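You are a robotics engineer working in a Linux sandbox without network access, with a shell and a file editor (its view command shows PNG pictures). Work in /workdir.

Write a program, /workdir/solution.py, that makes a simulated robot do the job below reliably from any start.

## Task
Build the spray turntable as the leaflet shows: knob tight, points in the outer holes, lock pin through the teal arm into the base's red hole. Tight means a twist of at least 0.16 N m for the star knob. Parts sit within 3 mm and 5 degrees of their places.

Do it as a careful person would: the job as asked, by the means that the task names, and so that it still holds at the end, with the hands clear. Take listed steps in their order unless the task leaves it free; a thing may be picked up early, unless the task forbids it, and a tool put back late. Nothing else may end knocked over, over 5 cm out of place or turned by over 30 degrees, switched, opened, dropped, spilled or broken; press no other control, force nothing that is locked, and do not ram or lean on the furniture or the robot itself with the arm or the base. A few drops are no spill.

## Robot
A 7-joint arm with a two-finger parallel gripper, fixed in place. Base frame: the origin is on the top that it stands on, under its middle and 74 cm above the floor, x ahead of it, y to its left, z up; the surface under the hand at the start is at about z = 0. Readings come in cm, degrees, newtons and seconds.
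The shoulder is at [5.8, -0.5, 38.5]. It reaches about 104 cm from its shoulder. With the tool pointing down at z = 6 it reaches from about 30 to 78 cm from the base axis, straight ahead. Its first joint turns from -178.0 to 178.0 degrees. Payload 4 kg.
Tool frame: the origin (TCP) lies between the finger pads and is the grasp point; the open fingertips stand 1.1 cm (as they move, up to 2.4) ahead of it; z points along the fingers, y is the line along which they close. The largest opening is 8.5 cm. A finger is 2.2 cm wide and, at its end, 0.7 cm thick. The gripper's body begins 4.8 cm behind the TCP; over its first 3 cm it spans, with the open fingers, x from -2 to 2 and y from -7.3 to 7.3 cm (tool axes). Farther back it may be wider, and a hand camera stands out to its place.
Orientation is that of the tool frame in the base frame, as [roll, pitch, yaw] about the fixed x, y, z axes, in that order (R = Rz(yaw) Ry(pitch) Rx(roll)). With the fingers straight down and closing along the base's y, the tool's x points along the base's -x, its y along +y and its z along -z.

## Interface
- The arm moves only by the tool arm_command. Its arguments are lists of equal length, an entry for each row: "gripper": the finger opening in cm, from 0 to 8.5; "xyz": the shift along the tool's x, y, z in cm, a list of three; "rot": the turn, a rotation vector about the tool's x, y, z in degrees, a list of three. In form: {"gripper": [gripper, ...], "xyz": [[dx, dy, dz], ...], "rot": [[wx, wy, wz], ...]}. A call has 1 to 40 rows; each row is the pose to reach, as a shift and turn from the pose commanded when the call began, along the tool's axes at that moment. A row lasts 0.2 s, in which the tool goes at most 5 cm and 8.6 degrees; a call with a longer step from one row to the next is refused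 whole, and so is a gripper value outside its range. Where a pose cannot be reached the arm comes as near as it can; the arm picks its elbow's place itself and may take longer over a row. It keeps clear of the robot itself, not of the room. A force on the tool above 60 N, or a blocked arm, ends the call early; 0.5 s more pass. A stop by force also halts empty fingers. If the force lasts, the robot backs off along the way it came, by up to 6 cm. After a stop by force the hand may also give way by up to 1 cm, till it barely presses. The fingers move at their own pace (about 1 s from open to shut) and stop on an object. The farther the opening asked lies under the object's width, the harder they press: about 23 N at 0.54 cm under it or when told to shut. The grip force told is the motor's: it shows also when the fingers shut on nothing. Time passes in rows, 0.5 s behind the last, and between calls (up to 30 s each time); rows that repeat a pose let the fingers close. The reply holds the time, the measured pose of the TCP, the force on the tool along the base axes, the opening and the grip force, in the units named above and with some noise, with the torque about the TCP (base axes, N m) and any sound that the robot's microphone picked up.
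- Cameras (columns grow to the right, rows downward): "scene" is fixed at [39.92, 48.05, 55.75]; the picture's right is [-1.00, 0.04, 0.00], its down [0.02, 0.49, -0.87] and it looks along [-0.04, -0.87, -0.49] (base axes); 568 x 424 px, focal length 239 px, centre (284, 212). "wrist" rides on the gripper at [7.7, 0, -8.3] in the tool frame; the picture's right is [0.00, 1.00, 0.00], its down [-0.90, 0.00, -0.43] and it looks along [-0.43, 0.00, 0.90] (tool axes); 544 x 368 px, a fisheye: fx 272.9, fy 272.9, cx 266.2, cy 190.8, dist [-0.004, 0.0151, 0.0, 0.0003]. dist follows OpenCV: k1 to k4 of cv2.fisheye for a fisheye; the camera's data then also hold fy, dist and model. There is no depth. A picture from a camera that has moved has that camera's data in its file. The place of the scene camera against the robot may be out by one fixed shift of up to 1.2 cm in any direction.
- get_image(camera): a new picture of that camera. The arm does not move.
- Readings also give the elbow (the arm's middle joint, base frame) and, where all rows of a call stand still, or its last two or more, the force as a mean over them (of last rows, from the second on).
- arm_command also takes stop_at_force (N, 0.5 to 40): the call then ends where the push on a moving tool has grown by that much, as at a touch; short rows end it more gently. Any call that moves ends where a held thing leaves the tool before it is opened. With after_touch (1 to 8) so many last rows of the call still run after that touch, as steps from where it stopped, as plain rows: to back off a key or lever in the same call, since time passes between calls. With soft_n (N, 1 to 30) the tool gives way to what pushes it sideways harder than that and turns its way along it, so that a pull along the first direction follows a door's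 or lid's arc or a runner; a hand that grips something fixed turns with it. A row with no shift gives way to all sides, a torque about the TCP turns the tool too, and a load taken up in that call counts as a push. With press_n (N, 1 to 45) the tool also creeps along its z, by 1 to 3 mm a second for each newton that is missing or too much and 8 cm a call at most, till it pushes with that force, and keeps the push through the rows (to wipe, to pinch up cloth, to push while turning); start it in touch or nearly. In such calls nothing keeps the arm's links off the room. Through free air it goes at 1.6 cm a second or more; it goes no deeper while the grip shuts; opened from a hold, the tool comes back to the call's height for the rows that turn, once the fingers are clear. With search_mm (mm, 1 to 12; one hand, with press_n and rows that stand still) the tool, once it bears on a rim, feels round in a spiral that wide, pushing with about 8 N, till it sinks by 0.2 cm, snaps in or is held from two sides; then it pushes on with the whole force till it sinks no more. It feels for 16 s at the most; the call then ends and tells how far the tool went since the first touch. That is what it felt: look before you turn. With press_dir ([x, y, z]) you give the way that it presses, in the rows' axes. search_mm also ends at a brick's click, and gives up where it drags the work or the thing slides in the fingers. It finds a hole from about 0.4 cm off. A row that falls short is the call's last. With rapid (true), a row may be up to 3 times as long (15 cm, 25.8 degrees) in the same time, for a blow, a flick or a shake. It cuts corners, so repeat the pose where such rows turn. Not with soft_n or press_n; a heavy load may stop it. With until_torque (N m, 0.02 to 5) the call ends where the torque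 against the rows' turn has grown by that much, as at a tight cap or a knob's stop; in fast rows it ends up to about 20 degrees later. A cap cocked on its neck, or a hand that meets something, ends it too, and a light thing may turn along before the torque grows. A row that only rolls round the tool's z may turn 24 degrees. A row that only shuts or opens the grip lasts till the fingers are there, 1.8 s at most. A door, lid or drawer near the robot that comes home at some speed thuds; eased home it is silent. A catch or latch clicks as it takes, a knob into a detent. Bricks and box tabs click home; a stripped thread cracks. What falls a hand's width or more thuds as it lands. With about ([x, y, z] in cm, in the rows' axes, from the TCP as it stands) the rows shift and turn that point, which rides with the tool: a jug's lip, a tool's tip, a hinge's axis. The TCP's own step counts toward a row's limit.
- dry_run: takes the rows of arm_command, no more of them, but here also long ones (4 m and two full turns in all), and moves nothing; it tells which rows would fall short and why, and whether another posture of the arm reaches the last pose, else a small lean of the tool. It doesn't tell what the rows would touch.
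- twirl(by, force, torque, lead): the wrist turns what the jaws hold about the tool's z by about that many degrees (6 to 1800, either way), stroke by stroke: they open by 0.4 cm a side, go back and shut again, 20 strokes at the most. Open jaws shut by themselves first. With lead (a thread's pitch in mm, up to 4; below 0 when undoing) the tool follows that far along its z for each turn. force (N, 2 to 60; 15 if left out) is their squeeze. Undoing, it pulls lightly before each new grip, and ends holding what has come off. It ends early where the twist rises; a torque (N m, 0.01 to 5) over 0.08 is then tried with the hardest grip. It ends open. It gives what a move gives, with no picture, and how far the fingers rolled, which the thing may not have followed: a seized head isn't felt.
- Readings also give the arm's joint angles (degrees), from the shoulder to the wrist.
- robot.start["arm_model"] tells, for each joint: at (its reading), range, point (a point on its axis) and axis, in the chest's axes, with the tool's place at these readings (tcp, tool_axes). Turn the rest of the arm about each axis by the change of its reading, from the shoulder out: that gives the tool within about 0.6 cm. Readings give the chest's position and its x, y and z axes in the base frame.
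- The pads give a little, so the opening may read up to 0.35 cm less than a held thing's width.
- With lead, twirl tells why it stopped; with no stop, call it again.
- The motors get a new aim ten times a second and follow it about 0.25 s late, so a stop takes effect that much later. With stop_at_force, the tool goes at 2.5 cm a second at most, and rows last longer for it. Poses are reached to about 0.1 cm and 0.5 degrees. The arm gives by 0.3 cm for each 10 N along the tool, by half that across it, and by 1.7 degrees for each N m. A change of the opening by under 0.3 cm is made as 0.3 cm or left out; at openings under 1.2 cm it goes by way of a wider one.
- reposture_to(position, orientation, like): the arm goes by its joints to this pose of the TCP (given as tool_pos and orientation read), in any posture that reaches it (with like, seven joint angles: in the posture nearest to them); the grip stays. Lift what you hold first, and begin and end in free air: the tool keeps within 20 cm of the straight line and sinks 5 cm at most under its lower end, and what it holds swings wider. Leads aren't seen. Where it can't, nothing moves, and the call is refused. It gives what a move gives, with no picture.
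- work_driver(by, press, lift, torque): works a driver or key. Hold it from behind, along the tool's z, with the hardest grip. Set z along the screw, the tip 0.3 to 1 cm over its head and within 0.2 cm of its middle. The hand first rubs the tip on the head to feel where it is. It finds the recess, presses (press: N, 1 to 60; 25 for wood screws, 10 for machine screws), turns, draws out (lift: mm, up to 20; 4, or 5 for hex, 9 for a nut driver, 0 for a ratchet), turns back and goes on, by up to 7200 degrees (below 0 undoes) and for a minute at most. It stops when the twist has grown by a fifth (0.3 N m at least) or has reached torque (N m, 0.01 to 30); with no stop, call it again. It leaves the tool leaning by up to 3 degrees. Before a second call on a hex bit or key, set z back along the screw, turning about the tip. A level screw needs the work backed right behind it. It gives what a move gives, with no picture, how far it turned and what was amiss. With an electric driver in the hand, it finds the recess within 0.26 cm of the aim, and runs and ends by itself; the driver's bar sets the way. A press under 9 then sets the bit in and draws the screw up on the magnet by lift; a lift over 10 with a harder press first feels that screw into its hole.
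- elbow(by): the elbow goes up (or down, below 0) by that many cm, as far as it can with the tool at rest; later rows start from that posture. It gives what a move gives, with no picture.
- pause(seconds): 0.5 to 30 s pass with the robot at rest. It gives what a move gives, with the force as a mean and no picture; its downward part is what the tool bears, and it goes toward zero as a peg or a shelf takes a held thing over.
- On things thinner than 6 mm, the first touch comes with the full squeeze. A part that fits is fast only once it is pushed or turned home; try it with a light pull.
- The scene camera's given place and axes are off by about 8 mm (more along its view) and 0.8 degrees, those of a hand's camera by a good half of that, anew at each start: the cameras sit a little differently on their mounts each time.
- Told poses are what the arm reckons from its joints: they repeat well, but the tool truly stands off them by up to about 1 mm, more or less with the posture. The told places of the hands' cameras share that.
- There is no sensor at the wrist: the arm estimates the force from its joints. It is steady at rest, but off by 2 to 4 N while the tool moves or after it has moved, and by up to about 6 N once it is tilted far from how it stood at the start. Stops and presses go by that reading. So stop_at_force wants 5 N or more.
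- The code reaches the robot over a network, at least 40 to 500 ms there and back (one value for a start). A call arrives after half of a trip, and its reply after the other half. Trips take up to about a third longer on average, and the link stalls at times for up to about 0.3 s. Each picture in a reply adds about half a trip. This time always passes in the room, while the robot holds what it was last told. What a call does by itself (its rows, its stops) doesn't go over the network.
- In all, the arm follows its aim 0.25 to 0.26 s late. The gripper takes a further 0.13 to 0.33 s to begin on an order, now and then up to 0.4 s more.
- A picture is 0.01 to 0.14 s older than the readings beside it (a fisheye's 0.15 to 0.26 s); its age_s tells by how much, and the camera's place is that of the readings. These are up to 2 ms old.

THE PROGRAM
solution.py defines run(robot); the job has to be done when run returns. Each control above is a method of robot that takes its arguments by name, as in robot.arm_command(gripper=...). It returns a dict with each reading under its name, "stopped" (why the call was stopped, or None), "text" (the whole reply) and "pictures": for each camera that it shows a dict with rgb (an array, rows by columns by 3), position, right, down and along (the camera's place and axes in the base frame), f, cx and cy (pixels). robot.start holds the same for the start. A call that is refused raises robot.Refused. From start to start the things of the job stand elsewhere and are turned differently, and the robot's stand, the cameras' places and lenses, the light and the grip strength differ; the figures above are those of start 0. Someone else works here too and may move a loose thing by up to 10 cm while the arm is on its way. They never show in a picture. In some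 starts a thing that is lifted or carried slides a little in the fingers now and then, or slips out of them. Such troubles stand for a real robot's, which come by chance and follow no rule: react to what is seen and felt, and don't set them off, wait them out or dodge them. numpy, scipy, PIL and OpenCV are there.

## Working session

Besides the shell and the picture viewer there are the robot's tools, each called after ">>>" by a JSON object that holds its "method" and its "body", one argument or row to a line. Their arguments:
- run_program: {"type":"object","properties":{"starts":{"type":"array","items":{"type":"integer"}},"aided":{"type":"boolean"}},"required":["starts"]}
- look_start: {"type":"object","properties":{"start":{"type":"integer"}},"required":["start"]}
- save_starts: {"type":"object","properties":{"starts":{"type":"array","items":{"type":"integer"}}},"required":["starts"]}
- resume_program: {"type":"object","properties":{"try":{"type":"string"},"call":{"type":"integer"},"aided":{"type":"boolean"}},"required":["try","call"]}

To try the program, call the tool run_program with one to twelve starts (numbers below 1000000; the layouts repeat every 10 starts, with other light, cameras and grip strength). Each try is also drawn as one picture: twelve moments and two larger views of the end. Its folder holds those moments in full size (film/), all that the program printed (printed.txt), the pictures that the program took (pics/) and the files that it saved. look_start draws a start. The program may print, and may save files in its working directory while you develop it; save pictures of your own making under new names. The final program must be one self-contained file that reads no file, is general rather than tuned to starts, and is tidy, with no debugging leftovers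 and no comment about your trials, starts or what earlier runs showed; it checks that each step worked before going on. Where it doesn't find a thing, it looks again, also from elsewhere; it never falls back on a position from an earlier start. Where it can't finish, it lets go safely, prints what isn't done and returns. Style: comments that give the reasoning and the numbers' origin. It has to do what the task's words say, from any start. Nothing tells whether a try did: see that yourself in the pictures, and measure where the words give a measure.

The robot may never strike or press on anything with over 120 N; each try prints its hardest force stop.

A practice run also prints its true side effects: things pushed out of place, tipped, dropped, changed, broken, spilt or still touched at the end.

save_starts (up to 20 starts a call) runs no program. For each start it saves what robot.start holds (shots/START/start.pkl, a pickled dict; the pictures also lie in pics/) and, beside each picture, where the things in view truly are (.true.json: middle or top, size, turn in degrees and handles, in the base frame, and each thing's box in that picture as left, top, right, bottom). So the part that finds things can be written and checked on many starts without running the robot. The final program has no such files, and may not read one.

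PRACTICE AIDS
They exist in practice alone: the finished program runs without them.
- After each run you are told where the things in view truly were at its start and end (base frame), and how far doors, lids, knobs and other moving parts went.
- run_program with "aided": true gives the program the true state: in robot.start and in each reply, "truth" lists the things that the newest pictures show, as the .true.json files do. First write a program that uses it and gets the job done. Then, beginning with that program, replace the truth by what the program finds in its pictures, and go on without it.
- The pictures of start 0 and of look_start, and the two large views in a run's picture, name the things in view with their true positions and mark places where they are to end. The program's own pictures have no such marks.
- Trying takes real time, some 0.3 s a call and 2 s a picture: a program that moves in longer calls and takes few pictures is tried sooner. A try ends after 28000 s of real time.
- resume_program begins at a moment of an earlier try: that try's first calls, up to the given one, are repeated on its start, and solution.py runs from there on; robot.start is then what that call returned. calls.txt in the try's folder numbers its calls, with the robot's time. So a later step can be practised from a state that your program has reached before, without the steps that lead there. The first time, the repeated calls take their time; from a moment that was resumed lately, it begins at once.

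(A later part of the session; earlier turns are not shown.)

```bash
cd /workdir && cat src/b_vision.py
```

```text
# ---------------------------------------------------------------------------------------------
# Pictures.

# The hand camera's nominal place and axes (right, down, along) on the hand, as the robot tells.
CAMERA_PLACE = np.array([7.68, 0, 8.25])
CAMERA_AXES = np.array([[0, -1, 0], [-0.9027, 0, 0.4303], [-0.4303, 0, -0.9027]]).T


def ramp(value, none, full):
    return np.clip((value - none) / (full - none), 0, 1)


class View:
    """One picture with its camera. The mount (a shift and a turn) corrects the told camera."""

    def __init__(self, picture, mount=np.zeros(6)):
        self.picture = picture
        told = np.array([picture["right"], picture["down"], picture["along"]]).T
        self.told = Rotation.from_matrix(told).as_matrix()
        frame = self.told @ CAMERA_AXES.T
        self.hand = pose_of(picture["position"] - frame @ CAMERA_PLACE, frame)
        self.set_mount(mount)
        rgb = cv2.GaussianBlur(picture["rgb"].astype(np.float32), (0, 0), 0.7) + 4
        rows, columns = np.indices(rgb.shape[:2])
        # The fisheye's picture is black beyond about 63 degrees from its axis.
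        radius = np.hypot(columns - picture["cx"], rows - picture["cy"]) / picture["f"]
        self.hidden = np.uint8((radius > 1.09) & ("dist" in picture))
        self.hidden[[0, -1]] = self.hidden[:, [0, -1]] = 1
        self.rgb = rgb / self.white(rgb)
        self.paints = self.sort_paints()

    def set_mount(self, mount):
        self.place = self.picture["position"] + self.told @ mount[:3]
        self.axes = self.told @ Rotation.from_rotvec(np.radians(mount[3:])).as_matrix()
        return self

    def white(self, rgb):
        """The table is neutral and the brightest large thing in view: it shows the light."""
        colours = rgb[(self.hidden == 0) & (rgb.max(2) < 254) & (rgb.min(2) > 0.75 * rgb.max(2))]
        return np.median(colours[colours[:, 2] >= np.percentile(colours[:, 2], 75)], 0)

    def sort_paints(self):
        """Maps of how much each pixel looks like a paint. Colour ratios don't change with the
        light; each limit lies midway between the ratios of the things that it has to tell apart."""
        r, g, b = np.log(self.rgb).transpose(2, 0, 1)
        red, blue, light = r - g, b - g, (r + g + b) / 3
        warm = ramp(blue, -0.09, -0.18)
        detail = np.abs(light - cv2.GaussianBlur(light, (0, 0), 2.5))
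        return {"teal": ramp(red, -0.2, -0.35),
                "warm": warm,
                "wood": warm * ramp(red, 0.5, 0.35),
                "brass": 10 * ramp(-blue - 2 * red, 0, 0.4) * ramp(blue, -0.14, -0.26),
                "yellow": cv2.dilate(ramp(blue, -0.15, -0.25) * ramp(red, 0.26, 0.18), np.ones((3, 3))),
                "grey": 1 - 0.7 * warm,
                "orange": ramp(red, 0.35, 0.52) * ramp(blue, -0.33, -0.5),
                "red": ramp(red, 0.25, 0.5) * ramp(blue + 0.5 * red, -0.05, 0.1),
                "dark": ramp(light, -0.3, -0.45) * ramp(blue, -0.13, -0.06) * ramp(abs(red), 0.3, 0.2),
                "shade": ramp(light, -0.3, -0.8),
                "print": ramp(cv2.GaussianBlur(detail, (0, 0), 4), 0.012, 0.035)}

    def project(self, points):
        q = (points - self.place) @ self.axes
        lens = self.picture
        if "dist" in lens:
            off_axis = np.hypot(q[..., 0], q[..., 1]) + 1e-9
            angle = np.arctan2(off_axis, q[..., 2])
            scale = angle * np.polyval([*lens["dist"][::-1], 1], angle ** 2) / off_axis
        else:
            scale = 1 / np.maximum(q[..., 2], 1e-3)
        return q[..., :2] * scale[..., None] * [lens["f"], lens.get("fy", lens["f"])] + [lens["cx"], lens["cy"]]

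    def pixels(self, points):
        last = np.array(self.hidden.shape[::-1]) - 1
        uv = np.clip(np.rint(self.project(points)), 0, last).astype(int)
        return uv[..., 0], uv[..., 1], self.hidden[uv[..., 1], uv[..., 0]] == 0

    def hide(self, pose, boxes, margin=2):
        """Mark what these boxes cover in the picture as unknown."""
        for b in boxes:
            points = to_world(pose, box_skin(b, max(b[3:6]) / 8))
            points = points[(points - self.place) @ self.axes[:, 2] > 0.5]
            if len(points) > 2:
                hull = cv2.convexHull(np.int32(np.clip(self.project(points), -3000, 3000)))
                cv2.fillConvexPoly(self.hidden, hull, 1)
                cv2.polylines(self.hidden, [hull], True, 1, 2 * margin)

    def outline(self, model, pose, covers):
        """Points of the model that should show as edges, and their normals in the picture."""
        def pixel(points):
            return self.project(to_world(pose, points))

        top, way, out, wall = np.split(model.edges, [3, 6, 9], 1)
        foot = top - np.abs(wall) * UP
        way = pixel(top + 0.01 * way) - pixel(top)
        # A wall that faces the camera ends at its foot; its top blurs into that unless it is tall.
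        facing = (np.sum(out * (to_local(pose, self.place) - top), 1) > 0) & (wall[:, 0] != 0)
        (du, dv), (wu, wv) = (pixel(foot) - pixel(top)).T, way.T
        crisp = ~facing | (np.abs(du * wv - dv * wu) > 3 * np.hypot(wu, wv)) & (wall[:, 0] > 0)
        points, ways = [top[crisp], foot[facing]], [way[crisp], way[facing]]
        hulls = [cv2.convexHull(np.float32(pixel(body)), returnPoints=False)[:, 0] for body in model.hulls]
        for body, hull in zip(model.hulls, hulls):
            loop = body[[*hull, hull[0]]]
            run = np.cumsum([0, *np.linalg.norm(np.diff(pixel(loop), axis=0), axis=1)])
            at = np.arange(0.5, run[-1] - 0.5, 2.0)
            here, onward = (np.stack([np.interp(s, run, c) for c in loop.T], 1) for s in (at, at + 0.4))
            free = np.ones(len(at), bool)
            for other, corners in zip(model.hulls, hulls):
                if other is not body:
                    polygon = np.float32(pixel(other[corners]))
                    free &= [cv2.pointPolygonTest(polygon, tuple(p), True) < -1.5 for p in pixel(here)]
            points.append(here[free])
            ways.append((pixel(onward) - pixel(here))[free])
        points, ways = np.vstack(points), np.vstack(ways)
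        world = to_world(pose, points)
        seen = self.pixels(world)[2]
        sight = self.place - world
        sight /= np.linalg.norm(sight, axis=1, keepdims=True)
        rays = world[:, None] + sight[:, None] * np.arange(0.6, 12, 0.5)[:, None]
        for thing in covers:
            seen &= thing.distance(rays).min(1) > 0.1
        normals = ways[:, ::-1] * [1, -1] / (np.linalg.norm(ways, axis=1, keepdims=True) + 1e-12)
        return points[seen], normals[seen]

    def edge_offsets(self, pixels, normals, reach):
        """How far along each normal the best edge within reach lies; NaN where there is none."""
        if not len(pixels):
            return np.empty(0)
        steps = np.arange(-reach - 1, reach + 1.01, 0.25)
        across = pixels[:, None] + steps[:, None] * normals[:, None]
        beside = normals[:, None, ::-1] * [1, -1]
        profile = np.mean([cv2.remap(self.rgb, np.float32(across + k * beside), None, cv2.INTER_CUBIC,
                                     borderMode=cv2.BORDER_REPLICATE) for k in (-1, 0, 1)], 0)
        slope = np.linalg.norm(profile[:, 4:] - profile[:, :-4], axis=-1)
        before, at, after, steps = slope[:, :-2], slope[:, 1:-1], slope[:, 2:], steps[3:-3]
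        # A step of 2.5 % of the table's brightness per pixel stands clear of the cameras' grain.
        peaks = (at >= before) & (at > after) & (at > 0.025)
        merit = peaks * np.sqrt(at) * np.exp(-0.5 * (steps / reach) ** 2)
        best = np.arange(len(merit)), merit.argmax(1)
        bend = np.minimum(before[best] - 2 * at[best] + after[best], -1e-9)
        return np.where(merit[best] > 0, steps[best[1]] + 0.125 * (before[best] - after[best]) / bend, np.nan)


def likeness(model, poses, views):
    """From 0 to 1: how well the paints in the pictures agree with the model at each pose."""
    if len(poses) > 4000:
        return np.concatenate([likeness(model, part, views) for part in np.array_split(poses, 2)])
    total, count, spots = np.zeros(len(poses)), np.zeros(len(poses)), 0
    for paint, pairs in model.spots.items():
        points = to_world(poses, pairs.reshape(-1, 3))
        spots += len(pairs)
        for view in views:
            column, row, seen = view.pixels(points)
            values = view.paints[paint][row, column]
            step = np.clip(values[:, ::2] - values[:, 1::2], -1, 1)
            if paint in ("grey", "yellow"):
                # A shiny ring takes on any shade, also that of its ground: any contrast counts.
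                colours = view.rgb[row, column]
                contrast = np.linalg.norm(colours[:, ::2] - colours[:, 1::2], axis=-1)
                step = values[:, ::2] * ramp(contrast, 0.04, 0.2)
            seen = seen[:, ::2] & seen[:, 1::2]
            total += (step * seen).sum(1)
            count += seen.sum(1)
    # A thing of which little is in view earns little.
    return total / np.maximum(count, 0.55 * spots)


def polish(model, pose, views, steps):
    """Climb to the best likeness nearby, by these steps (see moved) and then by finer ones."""
    moves = np.array(list(itertools.product(*[(0, -s, s) if s else (0,) for s in steps])))
    for scale in (1, 1, 0.5, 0.5, 0.25):
        poses = np.array([moved(pose, *move) for move in moves * scale])
        scores = likeness(model, poses, views)
        pose = poses[scores.argmax()]
    return scores.max(), pose


def search(model, views, middle, radius, others):
    """The likeliest poses of the model within a radius, best first, as (likeness, pose)."""
    ticks = np.arange(-int(radius / model.grain), int(radius / model.grain) + 1) * model.grain
    places = np.stack(np.meshgrid(ticks, ticks, [0.0]), -1).reshape(-1, 3)
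    places = places[np.linalg.norm(places, axis=1) <= radius] + [*middle[:2], 0]
    floor = support(others, places, model.width / 2) if model.width else np.zeros(len(places))
    if model in BARS:
        floor[:] = 0
    found = []
    for height, lean, lowest, highest in model.rests:
        seeds = (places + (floor + height)[:, None] * UP)[(floor >= lowest) & (floor <= highest)]
        for thing in others:
            if not thing.seat or thing.model in (POINT, PIN, KNOB, NYLON):
                if bool(thing.model.width) == bool(model.width):
                    seeds = seeds[apart(seeds, thing.pose) > 1.8]
            if thing.model is BASE and model in RINGS:
                seeds = seeds[apart(seeds, thing.pose) > 3]
            if thing.model in (STAND, LEAFLET):
                seeds = seeds[thing.distance(seeds) > -0.5]
        period = 360 if lean else model.period
        turn = 10 if model.grain > 1 else 20
        paint = next(iter(model.spots))
        if model not in RINGS:
            # Only places with some of the paint about them are worth the full test.
            about = seeds[:, None] + model.spots[paint][::4, :3].clip(-2.5, 2.5) * [1, 1, 0]
            hits = np.zeros(len(seeds))
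            for view in views:
                column, row, seen = view.pixels(about)
                hits = np.maximum(hits, (view.paints[paint][row, column] * seen).mean(1))
            seeds = seeds[hits > 0.25]
        poses = np.array([[*seed, heading, lean] for seed in seeds for heading in range(0, period or 1, turn)])
        scores = likeness(model, poses, views) if len(poses) else np.zeros(1)
        for _ in range(3):
            if scores.max() > 0.15:
                best = poses[scores.argmax()]
                step = model.grain / 2
                found.append(polish(model, best, views, (step, step, 0, turn / 3 * bool(period), 0)))
                scores[apart(poses, best) < 3 * model.grain + 1] = 0
    return sorted(found, key=lambda pair: -pair[0])


def find_leaflet(views, base):
    """The leaflet stands near the work and faces it. Returns its pose and its outline's share."""
    poses = np.array([[*(base[:3] + level(side) * distance), side + 180 + turn, 0]
                      for distance in np.arange(9, 45, 2.0) for side in np.arange(0, 360, 120 / distance)
                      for turn in range(-72, 73, 8)])
    steps = (1.5, 1.5, 0, 5, 0)
    pose = polish(LEAFLET, poses[likeness(LEAFLET, poses, views).argmax()], views, steps)[1]
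    # The lines between its panels look like its sides, so places further along it are tried too.
    starts = [polish(LEAFLET, moved(pose, left=left), views, steps)[1] for left in (0, -4, 4, -8, 8, -12, 12)]
    fits = [fit(LEAFLET, start, views, steps, reaches=(10, 8, 5, 3, 2)) for start in starts]
    return max(fits, key=lambda pair: pair[1] + likeness(LEAFLET, pair[0][None], views)[0])


def settle(scene, spread, covers, reaches):
    """Fit models to the edges in pictures.

    scene(q) lists (view, model, pose) for the unknowns q, which are expected within their spread
    of 0. Returns q and the share of the visible outline that lies within a pixel of an edge.
    """
    q, spread = np.zeros(len(spread)), np.maximum(spread, 1e-4)
    for reach in reaches:
        marks, sought = [], 0
        for view, model, pose in scene(q):
            points, normals = view.outline(model, pose, covers)
            pixels = view.project(to_world(pose, points))
            offsets = view.edge_offsets(pixels, normals, reach)
            found = ~np.isnan(offsets)
            marks.append((points[found], normals[found], (np.sum(pixels * normals, 1) + offsets)[found]))
            sought += len(points)

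        def misfit(q):
            return np.concatenate([np.sum(view.project(to_world(pose, points)) * normals, 1) - edge
                                   for (view, _, pose), (points, normals, edge) in zip(scene(q), marks)])

        error = misfit(q)
        if len(error) < 12:
            return q, 0.0
        slopes = np.stack([misfit(q + step) - error for step in np.eye(len(q)) * 1e-3], 1) * 1e3
        for _ in range(5):
            # Neighbouring edge points err together, so the outline counts as a dozen readings
            # of 0.35 px for each picture. Stray edges are weighted down.
            weight = 100 * len(marks) / len(error) / (1 + (error / max(0.4, reach / 4)) ** 2)
            step = -np.linalg.solve(slopes.T * weight @ slopes + np.diag(spread ** -2.0),
                                    slopes.T @ (weight * error) + q / spread ** 2)
            q, error = q + step, error + slopes @ step
    return q, np.sum(np.abs(error) < 1) / sought


def fit(model, pose, views, spread, covers=(), reaches=(5, 3, 2, 1.5)):
    q, share = settle(lambda q: [(view, model, moved(pose, *q)) for view in views], spread, covers, reaches)
    return moved(pose, *q), share


def best_fit(model, starts, views, spread, covers=()):
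    """Edges only pull from a few pixels off, so several starts are tried; the first is favoured."""
    best = fit(model, starts[0], views, spread, covers)
    for start in starts[1:]:
        if best[1] < 0.93:
            pose, share = fit(model, start, views, spread, covers)
            best = (pose, share) if share > best[1] + 0.03 else best
    return best


def measure(model, seed, views, others):
    """Fit a loose thing. One that has fallen may lie propped on another, so it is also tried
    raised and tilted, which has to fit clearly better."""
    covers = [other for other in others if other.model in (BLOCK, BASE)]
    turn = 6 * bool(model.period or abs(seed[4]) > 3)
    shifts = [(0, 0)]
    if not model.width:
        shifts += [(-0.6, 0), (0.6, 0), (0, -1), (0, 1), (-1.3, 0), (1.3, 0)]
    elif model in BARS:
        shifts += [(-0.6, 0), (0.6, 0)]
    elif len(views) == 1:
        shifts += [(-0.12, 0), (0.12, 0), (0, -0.12), (0, 0.12)]
    starts = [moved(seed, *shift) for shift in shifts]
    pose, share = best_fit(model, starts, views, (0.5, 0.5, 0, turn, 0), covers)
    propped = pose, 0
    if model in BARS and share < 0.9:
        starts = [moved(pose, up=up, lean=lean) for up, lean in ((0, 0), (1, 3), (1, -3), (2, 7), (2, -7))]
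        propped = best_fit(model, starts, views, (0.5, 0.5, 1, turn, 4), covers)
    elif model in RINGS and share < 0.8 and len(views) == 1:
        # A ring can only tilt where something higher is under its rim than under its middle.
        if support(others, pose[None, :3], model.width / 2 + 0.3) > support(others, pose[None, :3], 0.1):
            starts = [np.array([*seed[:3], heading, 15]) for heading in range(0, 360, 45)]
            propped = best_fit(model, [seed] * bool(seed[4]) + starts, views, (0.5, 0.5, 0.7, 40, 12), covers)
    # A ring that is nearly level, but at another height, would only be a ring of another size.
    if propped[1] > share + 0.12 and (model in BARS or abs(propped[0][4]) > 10):
        return propped
    return pose, share


def calibrate(views, openings, base):
    """The hand camera's true mount. The pads, which ride with it, fix its place; the base, seen
    from afar at several headings, fixes its turn."""
    fingers = [finger_model(opening) for opening in openings]
    # A shift of the camera looks like the opposite shift of the fingers.
    ticks = np.arange(-1.3, 1.31, 0.07)
    shifts = np.array(list(itertools.product(ticks, ticks, np.arange(-1.8, 1.81, 0.3))))
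    scores = sum(likeness(model, view.hand - np.pad(shifts @ view.told.T, ((0, 0), (0, 2))), [view])
                 for view, model in zip(views, fingers))
    rough = np.array([*shifts[scores.argmax()], 0, 0, 0])

    def pads(q):
        return [(copy.copy(view).set_mount(rough + q[:6]), model, view.hand) for view, model in zip(views, fingers)]

    def pads_and_base(q):
        return pads(q) + [(view, BASE, moved(base, q[6], q[7], 0, q[8])) for view, _, _ in pads(q)]

    q, share = settle(pads, [0.4, 0.4, 0.6, 0.5, 0.5, 0.5], (), (5, 4, 3, 2))
    rough = rough + q
    base = polish(BASE, base, [view.set_mount(rough) for view in views], (0.5, 0.5, 0, 5, 0))[1]
    q, _ = settle(pads_and_base, [0.4, 0.4, 0.4, 0.8, 0.8, 0.8, 1, 1, 10], (), (6, 4, 3, 2, 1.5, 1.5))
    return rough + q[:6], share
```

```bash
cd /workdir && cat src/c_ways.py
```

```text
# ---------------------------------------------------------------------------------------------
# Ways for the hand.

SHOULDER = np.array([6.0, 0.0, 38.5])
UPPER_ARM, FOREARM, WRIST = 42.08, 31.43, 30.95   # from the robot's arm model
CARRY = 9.5                                       # clears the stud and all loose things by over 1 cm
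CORNERS = np.array(list(itertools.product((-1, 1), repeat=3)))
SPARE = 1.3                                       # the jaws open this much wider than the part
OVERHANG = 7.5                                    # gripped further off its middle, an arm tips in the pads


def bearing(points):
    return np.degrees(np.arctan2(points[..., 1], points[..., 0] - SHOULDER[0]))


def posture(hands):
    """The seven joint angles, roughly, with the elbow straight up."""
    wrist = hands[..., :3] + WRIST * axes(hands)[..., 2]
    span = np.linalg.norm(wrist - SHOULDER, axis=-1)

    def corner(a, b, opposite):
        return np.degrees(np.arccos(np.clip((a ** 2 + b ** 2 - opposite ** 2) / (2 * a * b), -1, 1)))

    swing = bearing(wrist)
    roll = wrap(hands[..., 3] - swing)
    shoulder = np.degrees(np.arccos((wrist[..., 2] - SHOULDER[2]) / span)) - corner(UPPER_ARM, span, FOREARM)
    elbow = 180 - corner(UPPER_ARM, FOREARM, span)
    bend = 180 - shoulder - elbow - hands[..., 4] * np.cos(np.radians(roll))
    return np.stack([swing, shoulder, 0 * span, elbow, 0 * span, bend, roll], -1)


def strain(hands, slack=0):
    """A cost that favours an upright hand and joints in mid range; infinite near their ends."""
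    swing, _, _, elbow, _, bend, roll = np.moveaxis(np.abs(posture(hands)), -1, 0)
    fine = ((elbow > 24 - 4 * slack) & (elbow < 142.5 + slack) & (bend < 110 + 2 * slack)
            & (roll < 150 + 3 * slack) & (swing < 170))
    cost = np.abs(hands[..., 4]) + hands[..., 4] ** 2 / 50 + roll ** 2 / 1000
    return np.where(fine, cost + np.maximum(34 - elbow, 0) + np.maximum(elbow - 137, 0), np.inf)


def sweep(way, step=3.0):
    """Poses along a list of waypoints. They swing about the first joint, so the wrist never
    winds up. A step of 3 cm and 7 degrees is well within what a row may do."""
    way = np.array(way)
    side = bearing(way)
    polar = np.stack([apart(way, SHOULDER), side, way[:, 2], wrap(way[:, 3] - side), way[:, 4]], 1)
    rows = [polar[:1]]
    for a, b in zip(polar, polar[1:]):
        out, swing, rise, roll, lean = b - a
        length = np.linalg.norm([out, rise, np.radians(swing) * max(a[0], b[0])])
        count = int(max(length / step, np.hypot(swing + roll, lean) / 7)) + 1
        rows.append(np.linspace(a, b, count + 1)[1:])
    out, side, z, roll, lean = np.vstack(rows).T
    return np.column_stack([SHOULDER[:2] + out[:, None] * level(side)[:, :2], z, side + roll, lean])


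def at_height(pose, z):
    return np.array([*pose[:2], z, *pose[3:]])


# Above the palm: the camera's housing, the wrist and the module on it.
CAMERA_SKIN = box_skin(box(3.8, 10.5, -2.2, 2.2, 7, 12), 2.5)
WRIST_SKIN = np.vstack([CAMERA_SKIN, box_skin(drum(4.7, 14, 35), 2.5), box_skin(drum(5, 14, 24, x=4), 2.5)])


@functools.lru_cache
def hand_skin(opening):
    return np.vstack([finger_model(opening).skin, WRIST_SKIN])


def load_skin(thing, hold):
    return to_world(hold, thing.model.skin)


def whole_skin(opening, thing, hold):
    return hand_skin(opening) if hold is None else np.vstack([hand_skin(opening), load_skin(thing, hold)])


def tips(hold):
    return abs(to_local(hold, -1.5 * UP)[0]) > OVERHANG


def kind_of(hold):
    return tuple(hold.round(1))


@functools.lru_cache
def holds_for(model, tilt):
    """The ways to hold a thing that lies with this lean, as (costs, holds)."""
    lying = abs(tilt) > 45
    # An arm is best gripped just clear of its notch, with the camera over its bore.
    offsets = [side * x for x in (4, 5.5, 7, 9, 11, 13, 15) for side in (1, -1)] if model in BARS else [0]
    options = []
    # With the least bite, the fingertips clear the table under the thinnest ring by 0.1 cm.
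    bites = model.bite, 0.65 * model.bite, max(0.35 * model.bite, 0.2), 0.1
    for lean, offset, bite in itertools.product(range(-40, 86 if lying else 46, 5), offsets, bites):
        # A leaning pad reaches lowest with one corner, so the part goes towards that corner.
        aside = -0.45 * np.clip(lean / 20, -1, 1)
        for shift in {aside, aside * (not lying)}:
            spot = np.array([shift, 0, bite - tip_reach(model.width), 0, tilt - lean])
            cost = 9 * abs(offset) + 4 * max(-offset, 0) + 60 * (1 - bite / model.bite) + lying * spot[4] ** 2 / 50
            if -50 < -spot[4] < 86 or lying and abs(lean) < 30:
                options.append((cost, [*to_world(spot, [[offset, 0, 0]])[0], *spot[3:]]))
    return tuple(map(np.array, zip(*options)))


class Seat:
    """A part's place: at this height, so far along the thing that takes it, turned so against it
    (None: any way). The part's lower end enters at the mouth; it may fall the last drop cm."""

    def __init__(self, anchor, height, mouth, drop=0.0, along=0.0, turn=None):
        self.anchor, self.height, self.mouth = anchor, height, mouth
        self.drop, self.along, self.turn = drop, along, turn

    def pose(self, heading):
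        """The seated part's pose, as near to this heading as it may be."""
        pose = at_height(moved(self.anchor.pose, self.along), self.height)
        if self.turn is None:
            pose[3:] = heading, 0
        else:
            pose[3] += self.turn
            pose = pose if abs(wrap(pose[3] - heading)) <= 90 else flipped(pose)
        return pose

    def poses(self):
        headings = range(0, 360, 15) if self.turn is None else self.anchor.pose[3] + self.turn + np.array([0, 180])
        return np.array([self.pose(heading) for heading in headings])


class Bench:
    """All things of the work place, as far as they are known, and the ways between them."""

    def __init__(self):
        self.things = [Thing(STAND, np.zeros(5))]

    def add(self, model):
        self.things.append(Thing(model))
        return self.things[-1]

    def known(self, *but):
        return [thing for thing in self.things if thing.pose is not None and thing not in but]

    def gaps(self, hands, skin, but=None):
        """For each pose, the skin's distance from the table and from each box, up to 2 cm."""
        points = axes(hands) @ skin.T + hands[:, :3, None]
        lowest, highest = points.min(2), points.max(2)
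        gaps = [np.minimum(lowest[:, 2], 2)]
        for thing in self.known(but):
            boxes = np.array(thing.model.boxes)
            corners = to_world(thing.pose, boxes[:, None, :3] + boxes[:, None, 3:6] * CORNERS)
            for b, low, high in zip(boxes, corners.min(1) - 2, corners.max(1) + 2):
                gap = np.full(len(hands), 2.0)
                near = np.flatnonzero(((highest > low) & (lowest < high)).all(1))
                if len(near):
                    x, y, z = points[near].swapaxes(0, 1)
                    which, k = np.nonzero((z < high[2]) & (x > low[0]) & (x < high[0]) & (y > low[1]) & (y < high[1]))
                    np.minimum.at(gap, near[which], box_distance(b, to_local(thing.pose, points[near[which], :, k])))
                gaps.append(gap - 0.5 * (thing.model is STAND))
        return np.stack(gaps, 1)

    def passable(self, way, opening, thing, hold, margin):
        """The hand and its load keep the margin all the way, unless the way ends nearer than that."""
        hands = sweep(way, 1.5)
        if np.isinf(strain(hands[2:], 1)).any():
            return False
        for skin in [hand_skin(opening)] + ([] if hold is None else [load_skin(thing, hold)]):
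            gaps = self.gaps(hands, skin, thing)
            ends = gaps[[0, -1]].min(0)
            # The boxes have no holes, so a peg that ends in one passes deeper on its way.
            if (gaps < np.minimum(ends - 0.05 - (ends < -0.05), margin)).any():
                return False
        return True

    def way_up(self, hand, opening, thing, hold):
        """From low down to carrying height; from under the stand's plate it leads sideways first."""
        lowest = to_world(hand, whole_skin(opening, thing, hold))[:, 2].min()
        top = moved(hand, up=max(CARRY - lowest, 0))
        ways = [[hand, top]]
        if hold is not None and lowest < 0.5:
            ways += [[hand, moved(hand, up=0.5), moved(hand, *shift, 0.5), moved(top, *shift)]
                     for length in (3, 6, 9, 12) for shift in length * level(np.arange(0, 360, 45))[:, :2]]
        return next((way for way in ways if self.passable(way, opening, thing, hold, 0.6)), None)

    def routes(self, start, goal, opening, thing, hold, hub):
        """Lists of waypoints from start to goal, the lowest first, if need be by way of the hub.
        The last but one is above the goal. An arm that would tip is dragged, not lifted."""
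        if hold is not None and tips(hold) and to_world(start, load_skin(thing, hold))[:, 2].min() < 0.5:
            drag = [start, moved(start, up=0.2), moved(goal, up=0.2), goal]
            if (self.passable(drag, opening, thing, hold, 0.6)
                    and self.passable([goal, moved(goal, up=CARRY)], opening + SPARE, thing, None, 0.6)):
                yield drag
            return
        out = self.way_up(start, opening, thing, hold)
        back = out and self.way_up(goal, opening, thing, hold)
        if not back:
            return
        a, b = out[-1], back[-1]
        middle = [np.array([*hub[:2], max(a[2], b[2]), bearing(hub), lean]) for lean in (a[4], b[4])]
        for rise in (0, 3, 8, 16):
            for vias in ([], [np.array([*a[:3], *b[3:]])], [np.array([*b[:3], *a[3:]])], middle):
                way = [a] + [moved(pose, up=rise) for pose in (a, *vias, b)] + [b]
                if self.passable(way, opening, None if hold is None else thing, hold, 1.3):
                    yield out[:-1] + way + back[-2::-1]

    def grips(self, thing, barred):
        """The grips that have room, the best first, as (hand, hold); but none of the barred kinds."""
        model, pose = thing.model, thing.pose
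        if abs(pose[4]) > 3 or model in BARS:
            poses = [pose, flipped(pose)]
        else:
            poses = [moved(pose, turn=turn) for turn in range(0, 360, model.period or 15)]
        options = [(*holds_for(model, round(pose[4], 1)), pose) for pose in poses]
        costs, holds, hands = map(np.concatenate, zip(*[(c, h, hand_for(pose, h)) for c, h, pose in options]))
        costs += np.maximum(strain(hands), strain(hands + [0, 0, 7, 0, 0]))
        if model in BARS:
            costs[thing.distance(to_world(hands, CAMERA_SKIN)).min(1) < 0.4] = np.inf
        order = [k for k in np.argsort(costs) if np.isfinite(costs[k]) and kind_of(holds[k]) not in barred]
        for batch in np.array_split(np.array(order, int), len(order) // 150 + 1):
            tight = self.tightness(hands[batch], model, thing)
            for k in batch[np.argsort(costs[batch] + tight)][:np.isfinite(tight).sum()]:
                yield hands[k], holds[k]

    def tightness(self, hands, model, but):
        """A cost for want of room beside the jaws, open and shut; infinite where they would touch."""
        skin = np.vstack([hand_skin(model.width), hand_skin(model.width + SPARE)])
        fine, cost = np.arange(len(hands)), np.full(len(hands), np.inf)
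        # A few of the points rule out most poses at little cost.
        for points in (skin[::13], skin):
            fine = fine[self.gaps(hands[fine], points, but).min(1) > 0.07]
        # Raised a little, the fingertips no longer count what lies just under them.
        cost[fine] = 25 * np.maximum(0.8 - self.gaps(hands[fine] + [0, 0, 0.5, 0, 0], skin, but).min(1), 0)
        return cost

    def landings(self, thing, hold, seats, slack=0):
        """Where the hand can let go of its load, the best first, as (hand, seat, the load's fall).
        A plan is made without slack, which leaves that for a grip that turns out a little off."""
        if seats[0].anchor.model and tips(hold):
            return []
        options = [(hand + [0, 0, fall, 0, 0], seat, fall) for seat in seats for hand in hand_for(seat.poses(), hold)
                   for fall in np.arange(0, seat.drop + 0.3 * slack + 0.01, 0.15)]
        hands = np.array([option[0] for option in options])
        costs = strain(hands, slack) + [30 * option[2] for option in options]
        if thing.model in BARS and seats[0].anchor.model:
            # Feeling for the notch tilts the hand by some degrees, for which the elbow needs room.
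            costs[posture(hands)[:, 3] > 135 + 6 * slack] = np.inf
        fine = np.isfinite(costs)
        costs[fine] += self.tightness(hands[fine], thing.model, thing)
        return [options[k] for k in np.argsort(costs) if np.isfinite(costs[k])]

    def freedom(self, thing, pose):
        """The share of headings at which the open jaws have room round a small part at this place."""
        opening = thing.model.width + 2 * SPARE
        below = [other for other in self.known(thing) if not other.seat]
        height = support(below, pose[None, :3], 0.4)[0] + tip_reach(opening) + 0.3
        hands = np.array([[*pose[:2], height, heading, 0] for heading in range(0, 180, 30)])
        return np.mean(self.gaps(hands, hand_skin(opening), thing).min(1) > 0.1)

    def pushes(self, thing):
        """Strokes of the shut fingers that bring a loose part into the open, the best first. Each is
        (entry, start, end): the fingers slide in along their length, so they can get under the cross."""
        pose, fingers = thing.pose, hand_skin(0)
        body = to_world(pose, thing.model.skin)
        floor = max(body[:, 2].min(), 0) + (0.3 if abs(pose[4]) > 45 else 0.15)
        options = []
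        for side, length in itertools.product(range(0, 360, 15), (4, 6, 8, 11, 14)):
            ahead = level(side)
            path = np.linspace(pose, pose + [*length * ahead, 0, 0], 9)
            gaps = self.gaps(path, thing.model.skin, thing)
            # A part whose peg is in a hole lies deep in another's box, and can't be pushed.
            if (gaps < np.minimum(gaps[0] - 0.2, 0)).any() or gaps[0].min() < -0.9:
                continue
            freedom = self.freedom(thing, path[-1])
            for turn, lean, left in itertools.product((0, 90, 180, 270), range(-30, 76, 15), (0, 1, -1)):
                # The hand starts with its lowest corner just over the floor, and 0.4 cm behind the part.
                start = np.array([*pose[:3] + left * level(side + 90), side + turn, lean])
                start[2] += floor - to_world(start, fingers)[:, 2].min()
                tips = to_world(start, fingers)
                tips = tips[tips[:, 2] < max(body[:, 2].max(), floor + 0.1)]
                start[:3] -= ahead * ((tips @ ahead).max() - (body @ ahead).min() + 0.4)
                end = start + [*(length + 0.4) * ahead, 0, 0]
                cost = 6 * length - 150 * freedom + 30 * abs(left) + strain(start) + strain(end)
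                if freedom and np.isfinite(cost):
                    options.append((cost, start + [*6 * axes(start)[:, 2], 0, 0], start, end))
        for _, entry, start, end in sorted(options, key=lambda option: option[0]):
            if (self.gaps(sweep([entry, start, end], 1), fingers, thing).min() > 0.05
                    and thing.distance(to_world(sweep([entry, start], 1), fingers)).min() > 0.1):
                yield entry, start, end

    def berths(self, thing, base):
        """Free places on the table for a part, the best first. An arm may have to be dragged, so it
        stays near. A small part goes clear of the cross, to where the hand moves most freely."""
        here, skin, bar = thing.pose, thing.model.skin, thing.model in BARS
        height, lean = min((rest[:2] for rest in thing.model.rests if rest[2] == 0),
                           key=lambda rest: abs(rest[1] - abs(here[4])))
        rest = np.array([*here[:2], height, here[3], lean])
        if bar:
            shifts = [(0, 0)] + [length * level(side)[:2]
                                 for length in (2, 4, 6, 9, 12, 17, 24) for side in range(0, 360, 30)]
            poses = np.array([moved(rest, *shift, turn=turn) for shift in shifts for turn in range(-180, 180, 12)])
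            costs = np.linalg.norm(to_world(poses, skin) - to_world(here, skin), axis=-1).max(1)
        else:
            # The table's edge is over 35 cm from the base. A part that lies is best taken foot first.
            out, side, turn = np.array(list(itertools.product((23, 27, 31), range(0, 360, 12), range(-90, 91, 45)))).T
            poses = np.tile(rest, (len(out), 1))
            poses[:, :2] = base[:2] + out[:, None] * level(side)[:, :2]
            poses[:, 3] = bearing(poses) + turn + 180
            costs = apart(poses, here) / 2 + np.abs(apart(poses, SHOULDER) - 44) + np.abs(turn) / 4
        for pose in poses[np.argsort(costs)]:
            gaps = self.gaps(np.linspace(pose, rest, 8)[:8 if bar else 1], skin, thing)[:, 1:]
            if gaps[0].min() > (0.7 if bar else 1.4) and gaps.min() > -0.05:
                yield pose

    def covered(self, base):
        """The loose parts that the cross would hit, or keep the fingers from."""
        cross, later = Thing(CROSS, base), copy.copy(self)
        later.things = [thing for thing in self.things if thing.model not in BARS] + [cross]
        near = [thing for thing in later.known()
                if thing.model in (NYLON, KNOB, PIN, POINT) and apart(thing.pose, base) < 23]
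        return [thing for thing in near
                if cross.distance(to_world(thing.pose, [*thing.model.skin, (5 - thing.pose[2]) * UP])).min() < 0
                or not any(later.way_up(hand, thing.model.width, thing, hold) for hand, hold in later.grips(thing, ()))]
```

```bash
cd /workdir && cat src/d_arm.py
```

```text
# ---------------------------------------------------------------------------------------------
# The robot.

class Arm:
    def __init__(self, robot):
        self.robot, self.reading, self.jaws = robot, robot.start, 8.5

    @property
    def tool(self):
        return Rotation.from_euler("xyz", self.reading["orientation"], degrees=True)

    @property
    def pose(self):
        return pose_of(self.reading["tool_pos"], self.tool.as_matrix() @ AS_TOOL)

    @property
    def opening(self):
        return self.reading["opening"]

    def call(self, control, **arguments):
        try:
            self.reading = control(**arguments)
        except self.robot.Refused as refusal:
            raise Setback(f"the robot refused a move ({refusal})") from None
        return self.reading["stopped"]

    def rows(self, hands):
        back = self.tool.inv()
        turns = back * Rotation.from_matrix(axes(hands) @ AS_TOOL)
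        return {"gripper": [self.jaws] * len(hands),
                "xyz": back.apply(hands[:, :3] - self.reading["tool_pos"]).tolist(),
                "rot": turns.as_rotvec(degrees=True).tolist()}

    def reaches(self, way):
        hands = sweep([self.pose, *way])
        hands = hands[np.linspace(0, len(hands) - 1, min(len(hands), 40)).round().astype(int)]
        try:
            return "would fall short" not in self.robot.dry_run(**self.rows(hands))["text"]
        except self.robot.Refused:
            return False

    def move(self, *way, touch=None):
        """Go along the waypoints. With touch, go slowly, stop at that force and tell whether it came."""
        hands = sweep([self.pose, *way], 0.3 if touch else 3.0)[1:]
        # Two rows at rest let the arm, which follows 0.25 s late, arrive before it is read.
        hands = np.vstack([hands, hands[-1], hands[-1]])
        for part in np.array_split(hands, len(hands) // (30 if touch else 14) + 1):
            stop = self.call(self.robot.arm_command, **self.rows(part), **({"stop_at_force": touch} if touch else {}))
            if stop and touch and "force" in stop:
                return True
            if stop:
                raise Setback(stop)
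            if np.linalg.norm(self.pose[:3] - part[-1, :3]) > 1.5:
                raise Setback("the arm fell short of its way")
            if not touch:
                self.keep_elbow_up()
        return False

    def keep_elbow_up(self):
        """Left to itself, the elbow drifts sideways as the hand turns, and could meet the wall."""
        if abs((self.reading["elbow"] - SHOULDER) @ level(posture(self.pose)[0] + 90)) > 7:
            self.call(self.robot.elbow, by=30)

    def contorted(self):
        """Whether the wrist has flipped over, which halves its useful range."""
        return np.abs(wrap(self.reading["joint angles"] - posture(self.pose))).max() > 90

    def reposture(self, hand):
        """Go to a pose in free air, with the elbow straight up."""
        orientation = Rotation.from_matrix(axes(hand) @ AS_TOOL).as_euler("xyz", degrees=True)
        stop = self.call(self.robot.reposture_to, position=hand[:3].tolist(), orientation=orientation.tolist(),
                         like=posture(hand).tolist())
        if stop:
            raise Setback(stop)

    def set_jaws(self, opening):
        self.jaws = opening
        self.call(self.robot.arm_command, gripper=[opening], xyz=[[0, 0, 0]], rot=[[0, 0, 0]])

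    def feel_in(self, force):
        """Press down and feel round for the hole."""
        still = [[0, 0, 0]] * 5
        self.call(self.robot.arm_command, gripper=[self.jaws] * 5, xyz=still, rot=still, press_n=force,
                  search_mm=3, press_dir=self.tool.inv().apply(-UP).tolist())

    def twist(self, angle, torque, pitch):
        """Screw on what is between the jaws; tell whether the torque was reached."""
        stop = self.call(self.robot.twirl, by=angle, force=15, torque=torque, lead=pitch) or ""
        if "nothing" in stop:
            raise Setback(stop)
        return "torque asked for" in stop

    def picture(self, camera="wrist"):
        return self.robot.get_image(camera=camera)["pictures"][camera]
```

```bash
cd /workdir && head -n 330 src/e_job.py
```

```text
# ---------------------------------------------------------------------------------------------
# The job.

ATTEMPTS = 9
SURE = 1.15       # likeness plus share of the outline; things in plain view reach 1.3 to 2
TOUCH = 7         # N; the force reading is off by up to 4 N while the arm moves
TWIST = 0.3       # N m; well over the 0.16 asked, as the wrist only estimates it
PITCH = 1.25      # mm, of the M8 stud
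STROKE = 120      # of the wrist on the knob; longer strokes swing the elbow far out
KNOB_TIGHT = CROSS_TOP + 0.45 + KNOB_DROP
KNOB_SET = KNOB_TIGHT + 0.85   # where it meets the thread, six turns higher


class Job:
    def __init__(self, robot):
        self.arm, self.bench = Arm(robot), Bench()
        self.base = self.bench.add(BASE)
        # Large and plain things come first: they carry the small ones, and can't be taken for them.
        for model in (BOARD, BLOCK, TEAL, WOOD, KNOB, PIN, POINT, POINT, POINT, POINT, NYLON, RACE, RACE, CAGE):
            self.bench.add(model)
        self.leaflet = self.bench.add(LEAFLET)
        self.board, self.block, self.teal, self.wood, self.knob = self.bench.things[2:7]
        self.mount = np.zeros(6)
        self.load = None               # the thing in the hand
        self.grasp = self.hold = None  # its pose there: as it was gripped, and as last seen
        self.source = None             # the place that it came from
        self.unchecked = None          # (thing, seat): it left the hand there, and is yet to be seen
        self.mistakes = collections.deque(maxlen=2)   # the last finds, as (model, pose), that were of no use

        # Seat heights follow from the hub's and the parts' thicknesses. A ring falls the last
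        # bit, since the fingertips reach below it.
        self.lock_hole = Seat(self.teal, CROSS_TOP + 1.0, CROSS_TOP, 0.6, RED_HOLE)
        holes = [Seat(arm, CROSS_TOP + 0.6, CROSS_TOP, 0.8, side * OUTER_HOLE)
                 for arm in (self.teal, self.wood) for side in (1, -1)]

        def fitting(model, *seats):
            return functools.partial(self.install, model, seats)

        self.steps = {
            "lower bearing race": fitting(RACE, Seat(self.base, HUB_TOP + 0.2, STUD_TOP, 1.2)),
            "roller cage": fitting(CAGE, Seat(self.base, HUB_TOP + 0.65, STUD_TOP, 1.2)),
            "upper bearing race": fitting(RACE, Seat(self.base, HUB_TOP + 1.1, STUD_TOP, 1.2)),
            "teal arm": fitting(TEAL, Seat(self.base, CROSS_TOP - 0.9, STUD_TOP, turn=0)),
            "wooden arm": fitting(WOOD, Seat(self.teal, CROSS_TOP - 0.9, STUD_TOP, turn=90)),
            "nylon washer": fitting(NYLON, Seat(self.base, CROSS_TOP + 0.2, STUD_TOP, 0.45)),
            "star knob": fitting(KNOB, Seat(self.base, KNOB_SET, STUD_TOP)),
            "tightening the knob": self.tighten,
            "lock pin": fitting(PIN, self.lock_hole),
            **{f"painting point {k}": fitting(POINT, *holes) for k in (1, 2, 3, 4)}}
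        self.done = {}

    def all(self, model):
        return [thing for thing in self.bench.things if thing.model is model]

    def fitted(self):
        return [thing for thing in self.bench.things if thing.seat]

    def covers(self, thing):
        return [other for other in self.fitted() + [self.base] if other is not thing]

    def home(self, turn=0.0):
        """From here the hand camera sees the whole work place, and the hand clears the leaflet."""
        return np.array([*self.base.pose[:2], 35, bearing(self.base.pose) + turn, 10])

    # Looking ---------------------------------------------------------------------------------

    def view(self, picture, opening):
        view = View(picture, self.mount)
        view.hide(view.hand, finger_model(opening).boxes)
        view.hide(np.zeros(5), STAND.boxes[1:])
        return view

    def look(self):
        """A picture of the hand camera. The load is measured in it, then blanked out."""
        view = self.view(self.arm.picture(), self.arm.opening)
        if self.load:
            self.check_grip()
            self.measure_hold(view)
            view.hide(self.load.pose, self.load.model.boxes)
        return view

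    def find_base(self):
        """The fixed camera shows the base roughly; if the arm is in its way, the arm looks too."""
        pictures = [self.arm.robot.start["pictures"]["scene"]]
        for side in (0, 60, -60, None):
            found = [pair for picture in pictures
                     for pair in search(BASE, [View(picture)], (30, 0), 70, self.bench.known())]
            likely, self.base.pose = max(found, key=lambda pair: pair[0], default=(0, None))
            if likely > 0.62:
                return
            self.base.pose = None
            if side is not None:
                self.arm.reposture(np.array([*(SHOULDER + 38 * level(side))[:2], 40, side, 10]))
                pictures = [self.arm.picture("scene"), self.arm.picture()]
        raise Setback("the turntable's base is nowhere to be seen")

    def begin(self):
        """Calibrate the hand camera above the base, and find all things in the same pictures."""
        self.arm.move(at_height(self.arm.pose, max(self.arm.pose[2], 36)))
        self.find_base()
        self.arm.reposture(self.home())
        for shift in (0, 25, -25):
            pictures, openings = [], []
            for turn, opening in ((0, 8.5), (60, 5.5), (-60, 2.4)):
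                self.arm.set_jaws(opening)
                self.arm.move(self.home(turn + shift))
                pictures.append(self.arm.picture())
                openings.append(self.arm.opening)
            views = [View(picture) for picture in pictures]
            found = search(BASE, views, self.base.pose, 14, [])
            self.base.pose = found[0][1] if found else self.base.pose
            self.mount, share = calibrate(views, openings, self.base.pose)
            if share > 0.75:
                return self.take_stock(list(map(self.view, pictures, openings)))
        raise Setback("the hand camera doesn't show the fingertips clearly")

    def survey(self, attempt=0):
        """Look all round from above; later attempts look from other places."""
        if not self.travel([self.home()]) or self.arm.contorted():
            self.arm.reposture(self.home())
        spot = moved(self.home(), *((0, 0), (-6, 0), (0, 12), (0, -12))[attempt % 4])
        views = []
        for turn in (0, 60, -60):
            self.travel([moved(spot, turn=turn + (0, 25, -25)[attempt % 3]), self.home(turn)])
            views.append(self.look())
        self.take_stock(views)
        return views

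    def take_stock(self, views):
        pose, share = find_leaflet(views, self.base.pose)
        if self.leaflet.pose is None or share > 0.75:
            self.leaflet.pose = pose
        for view in views:
            view.hide(self.leaflet.pose, LEAFLET.boxes[:-1], 0)
        self.track_turntable(views, 14)
        loose = [thing for thing in self.bench.things[2:-1] if not thing.seat and thing is not self.load]
        # What the load hides is taken to be still there.
        loose = [thing for thing in loose
                 if thing.pose is None or any(view.pixels(thing.pose[:3])[2] for view in views)]
        for thing in loose:
            thing.lose()
        for thing in loose:
            areas = [(self.base.pose, 70)]
            if thing.model in RINGS and self.board.pose is not None:
                areas.insert(0, (self.board.pose, 8))
            for middle, radius in areas:
                merit, pose = self.locate(thing, views, middle, radius, thing.last_seen)
                if merit > SURE:
                    thing.pose = pose
                    break
            if thing.pose is None and not thing.model.width:
                thing.pose = thing.last_seen

    def hover_over(self, place, height, turns=(0, 60, -60, 120, -120)):
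        """Leaning by 10 degrees, the camera has the spot under the fingers in mid picture."""
        return self.travel(np.array([*place[:2], height, bearing(place) + turn, lean])
                           for lean in (10, 30, -10) for turn in turns)

    def seek(self, thing):
        """Look for a missing part from closer by: first where it was, then all round the base."""
        self.mistakes.clear()
        holder = self.board if thing.model in RINGS else self.block
        places = [thing.last_seen, holder.pose, self.base.pose]
        places += [moved(self.base.pose, *shift[:2]) for shift in 27 * level(np.arange(0, 360, 45))]
        best = (0, None)
        for place in places:
            if place is not None and best[0] < SURE + 0.2 and self.hover_over(place, 18):
                view = self.look()
                view.hide(self.leaflet.pose, LEAFLET.boxes[:-1], 0)
                best = max(best, self.locate(thing, [view], place, 22), key=lambda option: option[0])
        if best[0] < SURE:
            raise Setback(f"no loose {thing.model.name} is to be seen")
        thing.pose = best[1]

    def locate(self, thing, views, middle, radius, last=None, model=None):
        """The best pose for a loose thing in this area, with its merit: likeness plus share."""
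        model, others = model or thing.model, self.bench.known(thing)
        seeds = [pose for likely, pose in search(model, views, middle, radius, others)[:4] if likely > 0.25]
        barred = [pose for kind, pose in self.mistakes if kind is model]
        barred += [other.pose for other in others if other.model is model]
        best = (0, None)
        for seed in seeds + ([] if last is None else [last]):
            pose, share = measure(model, seed, views, others)
            # From afar an upright point can pass for one that lies, so that needs more proof.
            merit = likeness(model, pose[None], views)[0] + share - 0.1 * (abs(pose[4]) > 45) * (1 + (pose[2] > 2))
            if merit > best[0] and all(np.linalg.norm(pose[:3] - other[:3]) > 1.2 for other in barred):
                best = merit, pose
        return best

    def track_turntable(self, views, radius=0):
        """Update the base, the cross, which turns freely, and all that is built in."""
        starts, covers = [self.base.pose], self.fitted()
        if radius:
            found = [pose for _, pose in search(BASE, views, self.base.pose, radius, [])]
            # The teal arm hides the red hole; then the base's heading is known from before.
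            if self.teal.seat:
                starts += [np.append(pose[:3], starts[0][3:]) for pose in found]
            else:
                starts = found + starts
        # A load can hide the base. With under a quarter of its rim in view, the last measure stands.
        if sum(len(view.outline(BASE, self.base.pose, covers)[0]) for view in views) > 30:
            pose, share = best_fit(BASE, starts, views, (0.4, 0.4, 0, 0 if self.teal.seat else 5, 0), covers)
            if share < 0.45:
                raise Setback("the base is not where it was")
            self.base.pose = pose
        if self.teal.seat:
            middle = at_height(self.base.pose, self.teal.pose[2])
            poses = np.array([moved(middle, turn=turn) for turn in range(-90, 90, 2)])
            scores = likeness(TEAL, poses, views)
            if scores.max() > 0.2:
                start = poses[scores.argmax()]
                self.teal.pose = fit(TEAL, start, views, (0.1, 0.1, 0, 3, 0), self.covers(self.teal))[0]
        for model in (RACE, CAGE, WOOD, NYLON, KNOB, PIN, POINT):
            for thing in self.all(model):
                if thing.seat:
                    thing.pose = thing.seat.pose(thing.pose[3])

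    def track(self, seat, view):
        """Measure anew the thing that has this seat."""
        anchor = seat.anchor
        if seat.along:
            starts = [moved(anchor.pose, turn=turn) for turn in (0, 1.5, -1.5, 3, -3)]
            pose, share = best_fit(anchor.model, starts, [view], (0.15, 0.15, 0, 2, 0), self.covers(anchor))
            if share < 0.4:
                raise Setback("the cross is not where it was")
            anchor.pose = pose
        elif anchor.model:
            self.track_turntable([view])

    def spot(self, thing):
        """Measure a loose thing from close by; tell how far it lies from where it was thought."""
        view, model, before = self.look(), thing.model, thing.pose
        merit, pose = self.locate(thing, [view], before, 12 if model in BARS else 3, before)
        rivals = [self.locate(thing, [view], pose, 0.5, pose, other)[0] for other in RINGS
                  if merit and model in RINGS and other is not model]
        if merit < SURE or max(rivals, default=0) > merit + 0.15:
            if model not in BARS:
                self.mistakes.append((model, before))
            thing.lose()
            raise Setback(f"a close look shows no {model.name} where it was")
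        if model not in BARS and abs(pose[4]) < 3:
            period = model.period or 1e-9
            pose[3] -= period * round((pose[3] - before[3]) / period)
        thing.pose = pose if abs(wrap(pose[3] - before[3])) <= 90 else flipped(pose)
        if apart(pose, before) > 2:
            raise Setback(f"the {model.name} lies {apart(pose, before):.0f} cm from where it was")
        turn = np.linalg.norm(axes(thing.pose) - axes(before), axis=0)[0 if model.period else 2]
        return max(np.linalg.norm(pose[:3] - before[:3]), np.degrees(turn) / 8)

    def measure_hold(self, view):
        """The pads fix the load sideways, but it can slide and pivot between them."""
        model, pose = self.load.model, carried(view.hand, self.grasp)
        turn = 1 * (model in BARS)
        near, share = fit(model, pose, [view], (0.15, 0.1, 0.08, turn, 1.5))
        if share < 0.8:
            # As a rule it slides straight down; any other way has to fit clearly better.
            starts = [moved(pose, up=-0.25 * k) for k in range(1, 6)]
            sunk = best_fit(model, starts, [view], (0.06, 0.1, 0.25, turn, 1.5 + 4 * turn))
            starts = [polish(model, pose, [view], (0.3, 0, 0.3, 0, 5))[1]]
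            starts += [moved(pose, ahead, up=up) for ahead, up in ((0.4, 0), (-0.4, 0), (0, -0.4))]
            starts += [carried(moved(view.hand, lean=lean), self.grasp) for lean in (3, -3)]
            swung = best_fit(model, starts, [view], (0.4, 0.1, 0.4, turn, 8))
            slid, slid_share = swung if swung[1] > sunk[1] + 0.12 else sunk
            # Rounded edges leave the distance in doubt, so only a slide across the picture counts.
            shift = view.project(to_world(slid, model.skin)) - view.project(to_world(pose, model.skin))
            if slid_share > share + 0.15 and np.abs(shift).max() > 4:
                near, share, self.grasp = slid, slid_share, hold_of(view.hand, slid)
        self.load.pose, self.hold = near, hold_of(view.hand, near)
        return share

    def sits(self, thing, views):
        """Whether the pictures show the part in its seat."""
        model, place = thing.model, thing.seat.pose(thing.pose[3])
        if model is KNOB:
            place = polish(model, place, views, (0, 0, 0, 12, 0))[1]
        pose, share = fit(model, place, views, (0.1, 0.1, 0.3, 3 * bool(model.period), 0), self.covers(thing))
        return (share > 0.55 and share + likeness(model, pose[None], views)[0] > SURE
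                and np.all(np.abs(pose - place)[:4] < [0.4, 0.4, 0.33, 10]))

    def confirm(self, thing):
        """See that the part is in its seat, if need be from other sides too."""
        for turns in (None, (60, 120), (-60, -120), (0,)):
            if self.hover_over(thing.pose, 16, turns) if turns else apart(self.arm.pose, thing.pose) < 12:
                view = self.look()
                self.track(thing.seat, view)
                if self.sits(thing, [view]):
                    return True
        return False

    # Handling --------------------------------------------------------------------------------

    def skin(self):
        return whole_skin(self.load.model.width, self.load, self.hold) if self.load else hand_skin(self.arm.jaws)

    def routes(self, start, goal, thing=None):
        if self.load:
            return self.bench.routes(start, goal, self.load.model.width, self.load, self.hold, self.home())
        opening = thing.model.width + SPARE if thing else self.arm.jaws
        return self.bench.routes(start, goal, opening, thing, None, self.home())

    def travel(self, hands):
        """Go to the first of these poses that has room and can be reached; tell whether there was one."""
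        skin = self.skin()
        for hand in hands:
            if self.bench.gaps(hand[None], skin, self.load).min() > 0.7:
                for way in itertools.islice(self.routes(self.arm.pose, hand), 3):
                    if self.arm.reaches(way):
                        self.arm.move(*way)
                        return True
        return False

    def lower(self, hand, force=TOUCH):
        """Go down gently; tell how far above the pose a touch ended that."""
        self.arm.move(hand, touch=force)
        return self.arm.pose[2] - hand[2]

    def rise(self):
        """Go up to carrying height. With a joint at its end, the hand has to lean or slide first."""
        hand, skin, hold = self.arm.pose, self.skin(), self.hold if self.load else None
        opening = self.load.model.width if self.load else self.arm.jaws
        room = np.minimum(self.bench.gaps(hand[None], skin, self.load), 0.2) - 0.1
        for ahead, lean in itertools.product((0, 3, -3), (0, -10, 10, -20, 20)):
            start = moved(hand, ahead, up=0.5 * bool(ahead or lean), lean=lean)
            way = self.bench.way_up(start, opening, self.load, hold) or [start, moved(start, up=6)]
            if (self.bench.gaps(start[None], skin, self.load) > room).all() and self.arm.reaches(way):
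                return self.arm.move(*way)
        self.arm.move(moved(hand, up=6))
```

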